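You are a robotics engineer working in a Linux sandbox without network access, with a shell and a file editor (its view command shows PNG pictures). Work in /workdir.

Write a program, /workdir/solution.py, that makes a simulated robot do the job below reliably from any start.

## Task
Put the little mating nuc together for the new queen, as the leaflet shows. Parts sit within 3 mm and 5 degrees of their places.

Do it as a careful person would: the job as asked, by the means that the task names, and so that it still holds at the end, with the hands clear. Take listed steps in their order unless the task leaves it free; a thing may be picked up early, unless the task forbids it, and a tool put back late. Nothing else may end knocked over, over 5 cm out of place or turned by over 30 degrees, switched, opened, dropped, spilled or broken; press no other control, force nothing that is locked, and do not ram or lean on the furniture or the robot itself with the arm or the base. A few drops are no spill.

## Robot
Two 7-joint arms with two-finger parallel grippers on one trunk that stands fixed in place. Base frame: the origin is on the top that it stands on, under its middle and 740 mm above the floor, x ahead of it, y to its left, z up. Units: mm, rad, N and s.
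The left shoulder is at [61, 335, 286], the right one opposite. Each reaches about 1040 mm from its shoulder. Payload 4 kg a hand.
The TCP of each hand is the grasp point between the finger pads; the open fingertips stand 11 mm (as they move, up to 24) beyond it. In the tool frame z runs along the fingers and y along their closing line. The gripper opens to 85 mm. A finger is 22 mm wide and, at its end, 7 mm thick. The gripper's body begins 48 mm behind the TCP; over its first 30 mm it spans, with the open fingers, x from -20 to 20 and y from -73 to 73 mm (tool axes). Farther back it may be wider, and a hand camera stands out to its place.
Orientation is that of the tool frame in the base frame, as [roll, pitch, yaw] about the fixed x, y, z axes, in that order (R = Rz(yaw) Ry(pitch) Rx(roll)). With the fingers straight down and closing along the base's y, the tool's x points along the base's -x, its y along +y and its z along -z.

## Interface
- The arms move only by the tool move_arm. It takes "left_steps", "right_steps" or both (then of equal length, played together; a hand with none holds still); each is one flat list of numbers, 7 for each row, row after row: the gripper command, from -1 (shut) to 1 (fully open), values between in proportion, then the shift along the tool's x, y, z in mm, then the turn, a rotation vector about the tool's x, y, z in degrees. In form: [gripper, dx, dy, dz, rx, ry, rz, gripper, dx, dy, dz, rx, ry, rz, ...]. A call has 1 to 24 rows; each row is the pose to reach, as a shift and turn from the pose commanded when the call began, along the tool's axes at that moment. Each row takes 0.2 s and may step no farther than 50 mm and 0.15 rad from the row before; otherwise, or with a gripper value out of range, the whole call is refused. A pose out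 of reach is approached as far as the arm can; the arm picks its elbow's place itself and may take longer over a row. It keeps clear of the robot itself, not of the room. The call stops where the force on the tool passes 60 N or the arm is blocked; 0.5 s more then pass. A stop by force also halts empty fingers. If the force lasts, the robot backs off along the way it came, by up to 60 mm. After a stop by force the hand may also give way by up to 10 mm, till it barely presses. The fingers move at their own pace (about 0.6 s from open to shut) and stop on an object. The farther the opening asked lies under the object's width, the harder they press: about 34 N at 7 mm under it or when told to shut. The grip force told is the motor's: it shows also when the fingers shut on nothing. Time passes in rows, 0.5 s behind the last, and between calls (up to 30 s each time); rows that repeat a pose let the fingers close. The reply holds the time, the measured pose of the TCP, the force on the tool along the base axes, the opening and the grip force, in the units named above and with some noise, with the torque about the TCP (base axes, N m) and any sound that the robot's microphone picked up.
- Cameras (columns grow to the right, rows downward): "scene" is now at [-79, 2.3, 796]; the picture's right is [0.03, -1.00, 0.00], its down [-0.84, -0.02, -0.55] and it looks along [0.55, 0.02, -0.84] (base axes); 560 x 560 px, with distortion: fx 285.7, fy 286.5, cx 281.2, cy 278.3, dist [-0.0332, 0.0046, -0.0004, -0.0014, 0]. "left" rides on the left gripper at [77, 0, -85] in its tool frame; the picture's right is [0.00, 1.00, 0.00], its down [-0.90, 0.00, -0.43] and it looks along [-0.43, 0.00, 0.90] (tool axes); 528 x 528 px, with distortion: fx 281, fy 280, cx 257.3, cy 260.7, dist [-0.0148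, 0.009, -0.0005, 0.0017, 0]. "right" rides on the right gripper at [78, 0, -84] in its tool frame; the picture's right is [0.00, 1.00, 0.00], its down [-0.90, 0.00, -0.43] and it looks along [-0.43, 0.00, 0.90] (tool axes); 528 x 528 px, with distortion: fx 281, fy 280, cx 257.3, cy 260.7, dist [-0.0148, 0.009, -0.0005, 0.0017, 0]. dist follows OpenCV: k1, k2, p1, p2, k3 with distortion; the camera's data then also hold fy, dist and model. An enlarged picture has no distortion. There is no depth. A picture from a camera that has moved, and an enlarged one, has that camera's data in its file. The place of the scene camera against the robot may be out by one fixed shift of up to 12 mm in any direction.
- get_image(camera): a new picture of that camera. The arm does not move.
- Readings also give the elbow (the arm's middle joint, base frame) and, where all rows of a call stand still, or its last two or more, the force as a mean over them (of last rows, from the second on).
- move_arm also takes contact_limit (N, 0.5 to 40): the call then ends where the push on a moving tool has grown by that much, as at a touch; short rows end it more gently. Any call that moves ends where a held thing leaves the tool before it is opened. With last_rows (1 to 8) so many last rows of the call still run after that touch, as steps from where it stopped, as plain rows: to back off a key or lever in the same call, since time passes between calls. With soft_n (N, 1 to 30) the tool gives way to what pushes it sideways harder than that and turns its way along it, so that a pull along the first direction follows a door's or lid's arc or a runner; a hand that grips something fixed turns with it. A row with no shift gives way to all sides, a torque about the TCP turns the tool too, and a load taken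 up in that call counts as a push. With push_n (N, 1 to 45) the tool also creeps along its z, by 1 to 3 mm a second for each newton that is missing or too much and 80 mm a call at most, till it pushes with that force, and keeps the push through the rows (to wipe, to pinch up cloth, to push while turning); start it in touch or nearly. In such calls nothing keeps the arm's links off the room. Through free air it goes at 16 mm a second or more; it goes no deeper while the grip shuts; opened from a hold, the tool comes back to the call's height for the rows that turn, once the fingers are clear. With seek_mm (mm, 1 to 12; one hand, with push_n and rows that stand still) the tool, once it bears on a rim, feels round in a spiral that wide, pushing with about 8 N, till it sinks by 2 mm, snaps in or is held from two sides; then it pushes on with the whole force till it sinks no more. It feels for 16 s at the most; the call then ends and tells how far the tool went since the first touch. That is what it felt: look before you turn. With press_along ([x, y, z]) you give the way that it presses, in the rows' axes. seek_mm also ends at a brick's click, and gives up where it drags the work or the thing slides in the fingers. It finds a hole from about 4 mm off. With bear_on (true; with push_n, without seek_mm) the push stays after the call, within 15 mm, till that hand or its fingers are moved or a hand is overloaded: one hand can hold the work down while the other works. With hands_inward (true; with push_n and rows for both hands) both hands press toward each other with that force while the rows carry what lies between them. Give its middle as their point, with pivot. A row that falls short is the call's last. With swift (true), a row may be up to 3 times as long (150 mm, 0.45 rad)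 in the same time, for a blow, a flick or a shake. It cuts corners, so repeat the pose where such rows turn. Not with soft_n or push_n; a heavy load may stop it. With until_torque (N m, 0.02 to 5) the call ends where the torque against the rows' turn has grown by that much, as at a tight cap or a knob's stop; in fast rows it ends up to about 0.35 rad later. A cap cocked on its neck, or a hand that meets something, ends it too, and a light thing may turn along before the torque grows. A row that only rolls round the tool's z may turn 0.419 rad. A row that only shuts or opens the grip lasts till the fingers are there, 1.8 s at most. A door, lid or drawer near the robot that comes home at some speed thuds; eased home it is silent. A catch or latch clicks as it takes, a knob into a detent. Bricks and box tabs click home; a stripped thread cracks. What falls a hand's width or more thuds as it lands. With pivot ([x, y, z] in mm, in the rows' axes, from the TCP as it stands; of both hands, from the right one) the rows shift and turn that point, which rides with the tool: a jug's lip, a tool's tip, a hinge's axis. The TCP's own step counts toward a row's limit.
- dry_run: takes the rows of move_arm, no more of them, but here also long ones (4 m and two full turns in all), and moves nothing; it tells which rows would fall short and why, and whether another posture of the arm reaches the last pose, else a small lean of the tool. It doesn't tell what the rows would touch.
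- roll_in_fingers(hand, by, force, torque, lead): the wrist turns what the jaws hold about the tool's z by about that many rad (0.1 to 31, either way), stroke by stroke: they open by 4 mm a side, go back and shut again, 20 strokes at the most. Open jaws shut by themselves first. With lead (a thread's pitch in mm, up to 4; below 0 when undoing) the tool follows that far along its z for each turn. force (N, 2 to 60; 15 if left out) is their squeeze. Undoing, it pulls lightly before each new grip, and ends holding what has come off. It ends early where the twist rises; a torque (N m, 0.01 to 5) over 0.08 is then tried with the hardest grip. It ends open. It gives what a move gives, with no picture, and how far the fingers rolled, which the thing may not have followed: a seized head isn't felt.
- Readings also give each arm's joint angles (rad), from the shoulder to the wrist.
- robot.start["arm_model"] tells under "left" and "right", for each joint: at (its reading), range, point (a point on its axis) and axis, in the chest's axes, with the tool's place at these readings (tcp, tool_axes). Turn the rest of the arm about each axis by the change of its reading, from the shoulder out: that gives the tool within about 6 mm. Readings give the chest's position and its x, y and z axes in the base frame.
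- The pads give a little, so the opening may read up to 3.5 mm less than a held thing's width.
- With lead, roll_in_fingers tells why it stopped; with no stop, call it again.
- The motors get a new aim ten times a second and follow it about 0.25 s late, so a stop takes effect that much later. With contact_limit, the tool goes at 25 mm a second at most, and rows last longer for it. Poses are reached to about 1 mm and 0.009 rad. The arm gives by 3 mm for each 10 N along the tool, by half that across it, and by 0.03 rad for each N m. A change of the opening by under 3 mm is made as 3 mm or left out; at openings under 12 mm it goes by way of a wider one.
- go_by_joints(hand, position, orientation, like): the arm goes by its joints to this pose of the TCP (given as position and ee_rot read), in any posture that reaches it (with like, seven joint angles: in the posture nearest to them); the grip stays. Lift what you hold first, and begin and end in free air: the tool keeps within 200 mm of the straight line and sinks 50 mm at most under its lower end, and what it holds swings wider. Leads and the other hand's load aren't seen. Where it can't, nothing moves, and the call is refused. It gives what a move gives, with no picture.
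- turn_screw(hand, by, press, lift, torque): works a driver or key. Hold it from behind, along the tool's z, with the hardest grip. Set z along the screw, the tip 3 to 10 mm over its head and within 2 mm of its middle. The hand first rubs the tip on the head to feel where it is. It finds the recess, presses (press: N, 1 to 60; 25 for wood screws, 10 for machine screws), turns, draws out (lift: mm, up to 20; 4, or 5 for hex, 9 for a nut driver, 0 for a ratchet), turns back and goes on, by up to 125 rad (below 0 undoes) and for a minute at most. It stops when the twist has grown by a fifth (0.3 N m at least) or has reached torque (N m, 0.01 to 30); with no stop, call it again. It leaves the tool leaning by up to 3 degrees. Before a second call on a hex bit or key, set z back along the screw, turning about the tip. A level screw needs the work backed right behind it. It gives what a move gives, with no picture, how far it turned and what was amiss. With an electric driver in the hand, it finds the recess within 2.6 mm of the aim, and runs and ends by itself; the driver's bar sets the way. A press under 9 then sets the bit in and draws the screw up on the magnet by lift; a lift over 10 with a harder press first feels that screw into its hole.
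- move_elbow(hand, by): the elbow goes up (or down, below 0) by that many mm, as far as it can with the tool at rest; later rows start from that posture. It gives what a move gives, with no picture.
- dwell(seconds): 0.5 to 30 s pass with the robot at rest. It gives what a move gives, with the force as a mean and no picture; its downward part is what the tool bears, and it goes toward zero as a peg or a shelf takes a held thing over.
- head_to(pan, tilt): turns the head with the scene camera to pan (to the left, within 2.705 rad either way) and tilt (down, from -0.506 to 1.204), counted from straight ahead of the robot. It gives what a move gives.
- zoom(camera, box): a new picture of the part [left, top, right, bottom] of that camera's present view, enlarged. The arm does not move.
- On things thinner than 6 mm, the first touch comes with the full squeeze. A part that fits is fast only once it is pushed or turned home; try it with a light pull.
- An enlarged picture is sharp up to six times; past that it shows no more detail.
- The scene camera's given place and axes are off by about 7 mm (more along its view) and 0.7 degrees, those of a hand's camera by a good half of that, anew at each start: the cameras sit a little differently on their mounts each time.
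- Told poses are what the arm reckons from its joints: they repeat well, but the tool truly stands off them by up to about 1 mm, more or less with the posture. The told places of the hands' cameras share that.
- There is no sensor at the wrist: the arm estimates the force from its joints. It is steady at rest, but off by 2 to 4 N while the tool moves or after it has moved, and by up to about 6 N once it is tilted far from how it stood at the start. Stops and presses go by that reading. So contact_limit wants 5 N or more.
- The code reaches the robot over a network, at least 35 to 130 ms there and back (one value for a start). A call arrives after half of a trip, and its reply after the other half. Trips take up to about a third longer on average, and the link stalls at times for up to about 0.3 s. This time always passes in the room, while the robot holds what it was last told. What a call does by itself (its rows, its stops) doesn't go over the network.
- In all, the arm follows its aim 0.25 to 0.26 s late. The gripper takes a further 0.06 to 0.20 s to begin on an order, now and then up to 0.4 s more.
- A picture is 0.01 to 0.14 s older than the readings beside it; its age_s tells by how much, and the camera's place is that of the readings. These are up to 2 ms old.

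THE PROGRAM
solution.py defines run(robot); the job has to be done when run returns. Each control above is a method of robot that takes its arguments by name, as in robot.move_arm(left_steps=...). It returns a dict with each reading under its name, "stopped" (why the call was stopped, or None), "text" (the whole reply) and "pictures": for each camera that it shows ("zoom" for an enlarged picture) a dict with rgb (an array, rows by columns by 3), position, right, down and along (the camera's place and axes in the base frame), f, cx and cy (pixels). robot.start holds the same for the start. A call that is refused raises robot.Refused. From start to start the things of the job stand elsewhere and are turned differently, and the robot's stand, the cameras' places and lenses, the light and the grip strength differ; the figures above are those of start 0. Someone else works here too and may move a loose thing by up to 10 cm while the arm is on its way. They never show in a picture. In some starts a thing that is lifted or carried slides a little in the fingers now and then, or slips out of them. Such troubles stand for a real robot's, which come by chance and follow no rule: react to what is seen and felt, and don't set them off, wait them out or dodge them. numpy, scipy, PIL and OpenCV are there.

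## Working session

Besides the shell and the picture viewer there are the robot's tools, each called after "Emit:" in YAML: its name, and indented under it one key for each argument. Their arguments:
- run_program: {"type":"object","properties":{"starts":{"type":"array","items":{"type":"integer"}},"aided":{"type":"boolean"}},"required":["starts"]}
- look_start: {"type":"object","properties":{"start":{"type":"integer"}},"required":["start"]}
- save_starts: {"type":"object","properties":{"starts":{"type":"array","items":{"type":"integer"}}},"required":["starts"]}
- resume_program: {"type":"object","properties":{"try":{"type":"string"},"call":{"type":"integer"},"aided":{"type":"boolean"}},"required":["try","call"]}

Start 0 reads:
clock: 0.0
left_position: [449.0, 98.7, 312.9]
left_ee_rot: [-3.141, 0.002, 3.142]
left_force: [0.0, 0.0, 0.0]
left_torque: [0.0, 0.0, 0.0]
left_opening: 85.1
left_finger_force: 0.1
left_joint angles: [0.213, 0.389, -0.483, 1.4, 0.182, 1.393, 2.445]
left_elbow: [215.2, 303.0, 676.0]
right_position: [499.0, -334.9, 312.4]
right_ee_rot: [-3.141, 0.0, -3.14]
right_force: [0.0, 0.0, 0.0]
right_torque: [0.0, 0.0, 0.0]
right_opening: 85.1
right_finger_force: 0.1
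right_joint angles: [-2.417, -0.892, -1.344, 1.431, -0.904, 1.834, -2.26]
right_elbow: [301.1, -102.9, 545.0]
chest position: [0.1, -0.1, 285.7]
chest axes: [[1.0, 0.0, 0.0], [0.0, 1.0, 0.0], [0.0, 0.0, 1.0]]
head pan, tilt: [0.03, 0.995]
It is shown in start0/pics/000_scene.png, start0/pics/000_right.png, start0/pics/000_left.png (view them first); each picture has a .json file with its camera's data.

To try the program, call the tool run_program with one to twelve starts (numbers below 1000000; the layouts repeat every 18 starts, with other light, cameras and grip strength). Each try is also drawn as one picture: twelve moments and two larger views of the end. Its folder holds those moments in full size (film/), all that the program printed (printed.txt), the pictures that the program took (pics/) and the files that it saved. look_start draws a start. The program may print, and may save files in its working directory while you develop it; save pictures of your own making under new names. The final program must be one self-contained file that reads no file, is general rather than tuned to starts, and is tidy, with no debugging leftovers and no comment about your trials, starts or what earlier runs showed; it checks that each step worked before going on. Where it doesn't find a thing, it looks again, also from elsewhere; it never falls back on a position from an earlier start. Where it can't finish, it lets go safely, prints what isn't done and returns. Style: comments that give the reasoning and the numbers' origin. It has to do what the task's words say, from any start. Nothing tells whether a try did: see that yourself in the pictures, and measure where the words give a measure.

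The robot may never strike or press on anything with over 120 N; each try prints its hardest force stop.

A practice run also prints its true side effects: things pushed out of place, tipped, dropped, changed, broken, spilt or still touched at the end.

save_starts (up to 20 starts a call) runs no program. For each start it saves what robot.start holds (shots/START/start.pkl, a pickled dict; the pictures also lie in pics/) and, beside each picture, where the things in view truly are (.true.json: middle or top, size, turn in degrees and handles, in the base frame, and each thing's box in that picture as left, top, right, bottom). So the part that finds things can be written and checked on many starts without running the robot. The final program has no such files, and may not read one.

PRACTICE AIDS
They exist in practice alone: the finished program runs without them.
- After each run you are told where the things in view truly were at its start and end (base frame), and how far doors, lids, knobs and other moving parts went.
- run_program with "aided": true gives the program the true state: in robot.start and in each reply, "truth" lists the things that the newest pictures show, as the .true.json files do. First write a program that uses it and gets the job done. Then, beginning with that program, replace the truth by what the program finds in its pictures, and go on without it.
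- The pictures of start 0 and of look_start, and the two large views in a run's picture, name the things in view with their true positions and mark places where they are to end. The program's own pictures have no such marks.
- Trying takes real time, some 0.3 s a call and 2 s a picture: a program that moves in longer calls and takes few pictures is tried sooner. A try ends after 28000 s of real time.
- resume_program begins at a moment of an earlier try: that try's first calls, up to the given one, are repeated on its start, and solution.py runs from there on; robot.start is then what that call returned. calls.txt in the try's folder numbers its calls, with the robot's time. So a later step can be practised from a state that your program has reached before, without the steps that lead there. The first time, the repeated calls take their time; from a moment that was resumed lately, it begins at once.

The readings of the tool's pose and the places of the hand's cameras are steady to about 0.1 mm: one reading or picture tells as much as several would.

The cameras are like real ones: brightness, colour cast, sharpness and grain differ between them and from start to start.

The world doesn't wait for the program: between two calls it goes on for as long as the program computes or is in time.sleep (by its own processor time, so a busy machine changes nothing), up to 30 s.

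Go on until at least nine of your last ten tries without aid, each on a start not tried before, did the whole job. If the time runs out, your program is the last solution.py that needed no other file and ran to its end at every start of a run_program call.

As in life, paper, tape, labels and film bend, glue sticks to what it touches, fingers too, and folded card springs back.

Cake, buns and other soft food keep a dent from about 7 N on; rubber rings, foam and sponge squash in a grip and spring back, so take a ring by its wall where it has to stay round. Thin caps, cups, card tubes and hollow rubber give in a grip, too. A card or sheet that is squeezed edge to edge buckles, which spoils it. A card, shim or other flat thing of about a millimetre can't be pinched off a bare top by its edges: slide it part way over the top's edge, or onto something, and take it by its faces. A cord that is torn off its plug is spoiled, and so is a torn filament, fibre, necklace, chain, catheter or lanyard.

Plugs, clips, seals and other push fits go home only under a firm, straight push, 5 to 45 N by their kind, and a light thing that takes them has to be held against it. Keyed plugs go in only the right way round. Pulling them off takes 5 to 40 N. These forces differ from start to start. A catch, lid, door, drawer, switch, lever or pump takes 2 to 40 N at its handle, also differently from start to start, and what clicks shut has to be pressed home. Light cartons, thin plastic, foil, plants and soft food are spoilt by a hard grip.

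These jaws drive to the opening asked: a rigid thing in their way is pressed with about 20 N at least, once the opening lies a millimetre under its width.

```bash
cd /workdir; ls -laR . | head -50; cat start0/pics/*.json; nproc; free -g; python3 -c "import cv2, scipy, numpy; print(cv2.__version__, scipy.__version__, numpy.__version__)"
```

```text
.:
total 16
drwxr-xr-x  4 agent agent 4096 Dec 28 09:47 .
drwxr-xr-x 22 root  root  4096 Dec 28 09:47 ..
drwxr-xr-x  2 agent agent 4096 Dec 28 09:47 pics
drwxr-xr-x  3 agent agent 4096 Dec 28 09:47 start0

./pics:
total 8
drwxr-xr-x 2 agent agent 4096 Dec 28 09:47 .
drwxr-xr-x 4 agent agent 4096 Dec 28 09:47 ..

./start0:
total 12
drwxr-xr-x 3 agent agent 4096 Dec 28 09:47 .
drwxr-xr-x 4 agent agent 4096 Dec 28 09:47 ..
drwxr-xr-x 2 agent agent 4096 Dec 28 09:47 pics

./start0/pics:
total 1368
drwxr-xr-x 2 agent agent   4096 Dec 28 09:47 .
drwxr-xr-x 3 agent agent   4096 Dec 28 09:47 ..
-rw-r--r-- 1 agent agent    270 Jan  1  1970 000_left.json
-rw-r--r-- 1 agent agent 461924 Jan  1  1970 000_left.png
-rw-r--r-- 1 agent agent    273 Jan  1  1970 000_right.json
-rw-r--r-- 1 agent agent 438151 Jan  1  1970 000_right.png
-rw-r--r-- 1 agent agent    273 Jan  1  1970 000_scene.json
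-rw-r--r-- 1 agent agent 478550 Jan  1  1970 000_scene.png
{"position": [372.5, 98.1, 398.1], "right": [0.0002, 1.0, -0.0023], "down": [0.9013, 0.0009, 0.4333], "along": [0.4333, -0.0022, -0.9013], "f": 281.0, "cx": 257.3, "cy": 260.7, "fy": 280.0, "dist": [-0.0148, 0.009, -0.0005, 0.0017, 0], "model": "radial", "age_s": 0.039}{"position": [422.2, -336.0, 396.3], "right": [-0.0019, 1.0, -0.0015], "down": [0.9022, 0.0022, 0.4314], "along": [0.4314, -0.0005, -0.9022], "f": 281.0, "cx": 257.3, "cy": 260.7, "fy": 280.0, "dist": [-0.0148, 0.009, -0.0005, 0.0017, 0], "model": "radial", "age_s": 0.024}{"position": [-79.0, 2.3, 796.0], "right": [0.0288, -0.9996, 0.0], "down": [-0.8379, -0.0241, -0.5453], "along": [0.5451, 0.0157, -0.8382], "f": 285.7, "cx": 281.2, "cy": 278.3, "fy": 286.5, "dist": [-0.0332, 0.0046, -0.0004, -0.0014, 0], "model": "radial", "age_s": 0.045}2
               total        used        free      shared  buff/cache   available
Mem:               3           0           3           0           0           3
Swap:              0           0           0
4.12.0 1.16.1 2.3.5
```

View /workdir/start0/pics/000_scene.png

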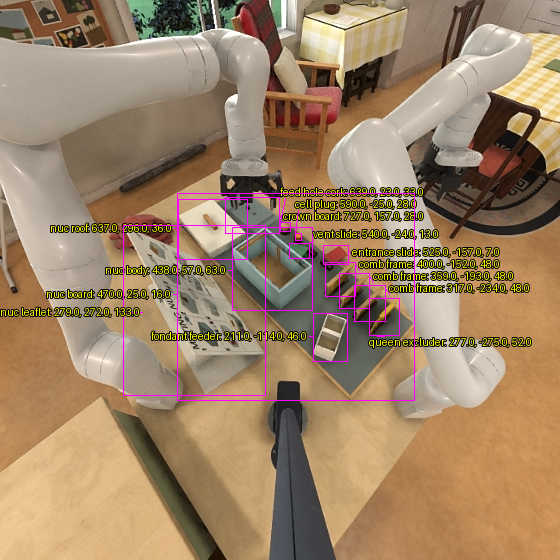

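View /workdir/start0/pics/000_right.png

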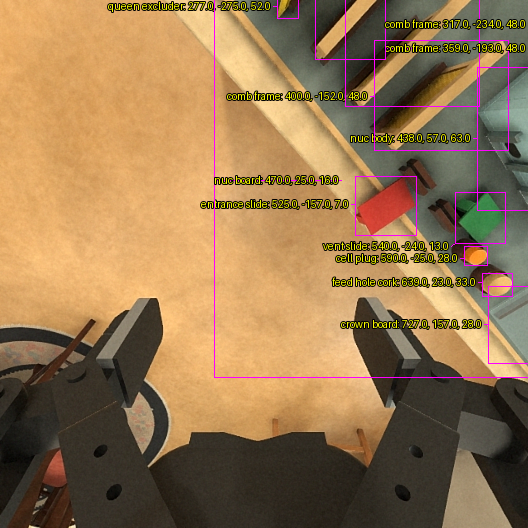

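View /workdir/start0/pics/000_left.png

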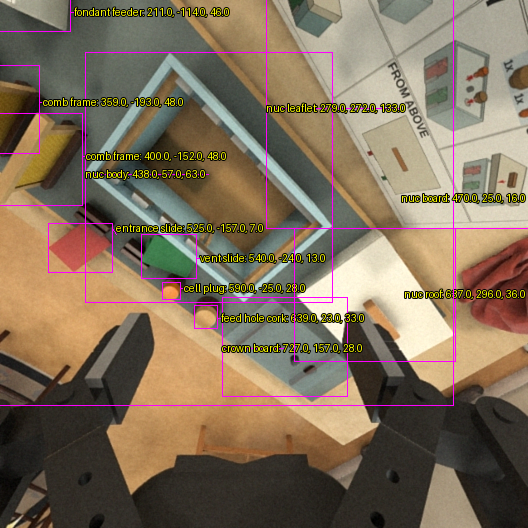

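Emit:
save_starts:
  starts: [0,1,2,3,4,5,6,7,8,9,10,11,12,13,14,15,16,17]

```text
shots/0: start.pkl, pics/000_scene.true.json, pics/000_right.true.json, pics/000_left.true.json
shots/1: start.pkl, pics/000_scene.true.json, pics/000_right.true.json, pics/000_left.true.json
shots/2: start.pkl, pics/000_scene.true.json, pics/000_right.true.json, pics/000_left.true.json
shots/3: start.pkl, pics/000_scene.true.json, pics/000_right.true.json, pics/000_left.true.json
shots/4: start.pkl, pics/000_scene.true.json, pics/000_right.true.json, pics/000_left.true.json
shots/5: start.pkl, pics/000_scene.true.json, pics/000_right.true.json, pics/000_left.true.json
shots/6: start.pkl, pics/000_scene.true.json, pics/000_right.true.json, pics/000_left.true.json
shots/7: start.pkl, pics/000_scene.true.json, pics/000_right.true.json, pics/000_left.true.json
shots/8: start.pkl, pics/000_scene.true.json, pics/000_right.true.json, pics/000_left.true.json
shots/9: start.pkl, pics/000_scene.true.json, pics/000_right.true.json, pics/000_left.true.json
shots/10: start.pkl, pics/000_scene.true.json, pics/000_right.true.json, pics/000_left.true.json
shots/11: start.pkl, pics/000_scene.true.json, pics/000_right.true.json, pics/000_left.true.json
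shots/12: start.pkl, pics/000_scene.true.json, pics/000_right.true.json, pics/000_left.true.json
shots/13: start.pkl, pics/000_scene.true.json, pics/000_right.true.json, pics/000_left.true.json
shots/14: start.pkl, pics/000_scene.true.json, pics/000_right.true.json, pics/000_left.true.json
shots/15: start.pkl, pics/000_scene.true.json, pics/000_right.true.json, pics/000_left.true.json
shots/16: start.pkl, pics/000_scene.true.json, pics/000_right.true.json, pics/000_left.true.json
shots/17: start.pkl, pics/000_scene.true.json, pics/000_right.true.json, pics/000_left.true.json
```

Emit:
look_start:
  start: 1

```text
clock: 0.0
left_position: [362.4, 101.2, 351.5]
left_ee_rot: [-3.142, 0.0, -3.141]
left_force: [0.0, 0.0, 0.0]
left_torque: [0.0, 0.0, 0.0]
left_opening: 85.1
left_finger_force: 0.0
left_joint angles: [0.3, 0.187, -0.422, 1.527, 0.077, 1.445, 2.416]
left_elbow: [134.1, 312.9, 700.0]
right_position: [462.8, -286.2, 356.4]
right_ee_rot: [-3.14, 0.002, -3.142]
right_force: [0.0, 0.0, 0.0]
right_torque: [0.0, 0.0, 0.0]
right_opening: 85.1
right_finger_force: 0.0
right_joint angles: [-0.719, 0.567, -1.445, 1.421, 0.565, 1.63, 2.475]
right_elbow: [218.9, -484.0, 643.9]
chest position: [-0.1, -0.1, 285.7]
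chest axes: [[1.0, 0.0002, 0.0], [-0.0002, 1.0, 0.0], [0.0, 0.0, 1.0]]
head pan, tilt: [0.084, 0.93]
pictures: runs/002_start1/pics/000_scene.png, runs/002_start1/pics/000_right.png, runs/002_start1/pics/000_left.png
```

```bash
cd /workdir; ls shots/0 shots/0/pics; cat shots/0/pics/000_scene.true.json; python3 -c "
import pickle
d=pickle.load(open('shots/0/start.pkl','rb'))
for k,v in d.items():
    if k!='pictures': print(k,v)
for k,v in d['pictures'].items(): print(k,{a:(b if a!='rgb' else b.shape) for a,b in v.items()})
"
```

```text
shots/0:
pics
start.pkl

shots/0/pics:
000_left.json
000_left.png
000_left.true.json
000_right.json
000_right.png
000_right.true.json
000_scene.json
000_scene.png
000_scene.true.json
{"time_s": 0.0, "things": [{"name": "nuc body", "centre": [438.0, 57.0, 63.0], "size": [216.0, 144.0, 107.0], "yaw": 45.0, "tilt": 0, "foot_top_z": [9.0, 116.0], "box": [232, 227, 312, 310]}, {"name": "queen excluder", "centre": [277.0, -275.0, 52.0], "size": [12.0, 106.0, 85.0], "yaw": 45.0, "tilt": 2, "foot_top_z": [9.0, 94.0], "box": [369, 298, 399, 335]}, {"name": "fondant feeder", "centre": [211.0, -114.0, 46.0], "size": [56.0, 104.0, 74.0], "yaw": 69.0, "tilt": 0, "foot_top_z": [9.0, 83.0], "box": [313, 313, 347, 361]}, {"name": "comb frame", "centre": [400.0, -152.0, 48.0], "size": [12.0, 120.0, 78.0], "yaw": 45.0, "tilt": 0, "foot_top_z": [9.0, 87.0], "box": [325, 262, 355, 296]}, {"name": "comb frame", "centre": [359.0, -193.0, 48.0], "size": [12.0, 120.0, 78.0], "yaw": 45.0, "tilt": 0, "foot_top_z": [9.0, 87.0], "box": [339, 273, 369, 308]}, {"name": "comb frame", "centre": [317.0, -234.0, 48.0], "size": [12.0, 120.0, 78.0], "yaw": 45.0, "tilt": 0, "foot_top_z": [9.0, 87.0], "box": [354, 285, 385, 321]}, {"name": "entrance slide", "centre": [525.0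, -157.0, 7.0], "size": [48.0, 24.0, 74.0], "yaw": 33.0, "tilt": 79, "foot_top_z": [-12.0, 26.0], "box": [323, 245, 348, 264]}, {"name": "vent slide", "centre": [540.0, -24.0, 13.0], "size": [48.0, 24.0, 74.0], "yaw": -34.0, "tilt": 71, "foot_top_z": [-11.0, 38.0], "box": [289, 243, 309, 258]}, {"name": "crown board", "centre": [727.0, 157.0, 28.0], "size": [200.0, 120.0, 17.0], "yaw": 45.0, "tilt": 0, "foot_top_z": [19.0, 36.0], "box": [225, 197, 279, 233]}, {"name": "cell plug", "centre": [590.0, -25.0, 28.0], "size": [24.0, 24.0, 33.0], "yaw": 45.0, "tilt": 0, "foot_top_z": [11.0, 44.0], "box": [295, 233, 301, 240]}, {"name": "feed hole cork", "centre": [639.0, 23.0, 33.0], "size": [34.0, 34.0, 22.0], "yaw": 45.0, "tilt": 0, "foot_top_z": [22.0, 44.0], "box": [280, 222, 290, 231]}, {"name": "nuc roof", "centre": [637.0, 296.0, 36.0], "size": [230.0, 150.0, 53.0], "yaw": 41.0, "tilt": 0, "foot_top_z": [9.0, 62.0], "box": [178, 199, 247, 259]}, {"name": "nuc board", "centre": [470.0, 25.0, 16.0], "size": [860.0, 320.0, 31.0], "yaw": 45.0, "tilt": 0, "foot_top_z": [0.0, 31.0], "box": [177, 193, 414, 400]}, {"name": "nuc leaflet", "centre": [279.0, 272.0, 133.0], "size": [420.0, 193.0, 265.0], "yaw": 37.0, "tilt": 0, "foot_top_z": [0.0, 265.0], "box": [123, 225, 265, 395]}]}stopped None
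text clock: 0.0
left_position: [449.0, 98.7, 312.9]
left_ee_rot: [-3.141, 0.002, 3.142]
left_force: [0.0, 0.0, 0.0]
left_torque: [0.0, 0.0, 0.0]
left_opening: 85.1
left_finger_force: 0.1
left_joint angles: [0.213, 0.389, -0.483, 1.4, 0.182, 1.393, 2.445]
left_elbow: [215.2, 303.0, 676.0]
right_position: [499.0, -334.9, 312.4]
right_ee_rot: [-3.141, 0.0, -3.14]
right_force: [0.0, 0.0, 0.0]
right_torque: [0.0, 0.0, 0.0]
right_opening: 85.1
right_finger_force: 0.1
right_joint angles: [-2.417, -0.892, -1.344, 1.431, -0.904, 1.834, -2.26]
right_elbow: [301.1, -102.9, 545.0]
chest position: [0.1, -0.1, 285.7]
chest axes: [[1.0, 0.0, 0.0], [0.0, 1.0, 0.0], [0.0, 0.0, 1.0]]
head pan, tilt: [0.03, 0.995]
clock 0.0
left_position [449.0, 98.7, 312.9]
left_ee_rot [-3.141, 0.002, 3.142]
left_force [0.0, 0.0, 0.0]
left_torque [0.0, 0.0, 0.0]
left_opening 85.1
left_finger_force 0.1
left_joint angles [0.213, 0.389, -0.483, 1.4, 0.182, 1.393, 2.445]
left_elbow [215.2, 303.0, 676.0]
right_position [499.0, -334.9, 312.4]
right_ee_rot [-3.141, 0.0, -3.14]
right_force [0.0, 0.0, 0.0]
right_torque [0.0, 0.0, 0.0]
right_opening 85.1
right_finger_force 0.1
right_joint angles [-2.417, -0.892, -1.344, 1.431, -0.904, 1.834, -2.26]
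right_elbow [301.1, -102.9, 545.0]
chest position [0.1, -0.1, 285.7]
chest axes [[1.0, 0.0, 0.0], [0.0, 1.0, 0.0], [0.0, 0.0, 1.0]]
head pan, tilt [0.03, 0.995]
arm_model {'left': {'at': [0.21328, 0.38973, -0.48311, 1.39975, 0.18117, 1.39365, 2.44468], 'range': [[-3.05433, 3.05433], [-2.19911, 2.19911], [-3.05433, 3.05433], [0.03491, 2.53073], [-3.05433, 3.05433], [-2.04204, 2.04204], [-3.05433, 3.05433]], 'point': [[60.0, 330.0, -128.3], [61.1, 335.3, 0.0], [140.6, 324.6, 194.6], [214.9, 302.7, 390.4], [368.4, 166.1, 355.2], [448.3, 99.0, 336.8], [448.6, 98.8, 169.3]], 'axis': [[0.0, 0.0, -1.0], [0.2116, 0.9774, 0.0], [0.3713, -0.0804, 0.925], [0.6073, 0.7746, -0.1765], [0.7553, -0.6319, -0.1741], [0.6418, 0.7669, 0.0009], [0.0023, -0.0008, -1.0]], 'slides': [False, False, False, False, False, False, False], 'tcp': [448.9, 98.6, 27.3], 'tool_axes': [[-1.0, 0.0, -0.0023], [0.0, 1.0, -0.0008], [0.0023, -0.0008, -1.0]]}, 'right': {'at': [-2.41693, -0.89186, -1.34425, 1.43169, -0.90338, 1.83364, -2.26038], 'range': [[-3.05433, 3.05433], [-2.19911, 2.19911], [-3.05433, 3.05433], [0.03491, 2.53073], [-3.05433, 3.05433], [-2.04204, 2.04204], [-3.05433, 3.05433]], 'point': [[60.0, -330.0, -128.3], [56.4, -326.0, 0.0], [174.8, -212.7, 132.1], [301.3, -102.6, 259.4], [433.5, -256.1, 308.8], [498.9, -334.8, 336.3], [499.1, -334.7, 168.9]], 'axis': [[0.0, 0.0, 1.0], [0.6629, -0.7487, 0.0], [-0.5827, -0.5159, -0.6279], [0.607, 0.2375, -0.7584], [-0.6159, 0.7437, -0.2601], [0.7702, 0.6379, 0.0001], [-0.0002, 0.0002, 1.0]], 'slides': [False, False, False, False, False, False, False], 'tcp': [499.1, -334.7, 26.8], 'tool_axes': [[-1.0, -0.0021, -0.0002], [-0.0021, 1.0, -0.0002], [0.0002, -0.0002, -1.0]]}}
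scene {'position': array([-79. ,   2.3, 796. ]), 'right': array([ 0.0288, -0.9996,  0.    ]), 'down': array([-0.8379, -0.0241, -0.5453]), 'along': array([ 0.5451,  0.0157, -0.8382]), 'f': 285.7, 'cx': 281.2, 'cy': 278.3, 'fy': 286.5, 'dist': array([-0.0332,  0.0046, -0.0004, -0.0014,  0.    ]), 'model': 'radial', 'age_s': 0.045, 'rgb': (560, 560, 3)}
right {'position': array([ 422.2, -336. ,  396.3]), 'right': array([-0.0019,  1.    , -0.0015]), 'down': array([0.9022, 0.0022, 0.4314]), 'along': array([ 4.314e-01, -5.000e-04, -9.022e-01]), 'f': 281.0, 'cx': 257.3, 'cy': 260.7, 'fy': 280.0, 'dist': array([-0.0148,  0.009 , -0.0005,  0.0017,  0.    ]), 'model': 'radial', 'age_s': 0.024, 'rgb': (528, 528, 3)}
left {'position': array([372.5,  98.1, 398.1]), 'right': array([ 2.0e-04,  1.0e+00, -2.3e-03]), 'down': array([9.013e-01, 9.000e-04, 4.333e-01]), 'along': array([ 0.4333, -0.0022, -0.9013]), 'f': 281.0, 'cx': 257.3, 'cy': 260.7, 'fy': 280.0, 'dist': array([-0.0148,  0.009 , -0.0005,  0.0017,  0.    ]), 'model': 'radial', 'age_s': 0.039, 'rgb': (528, 528, 3)}
```

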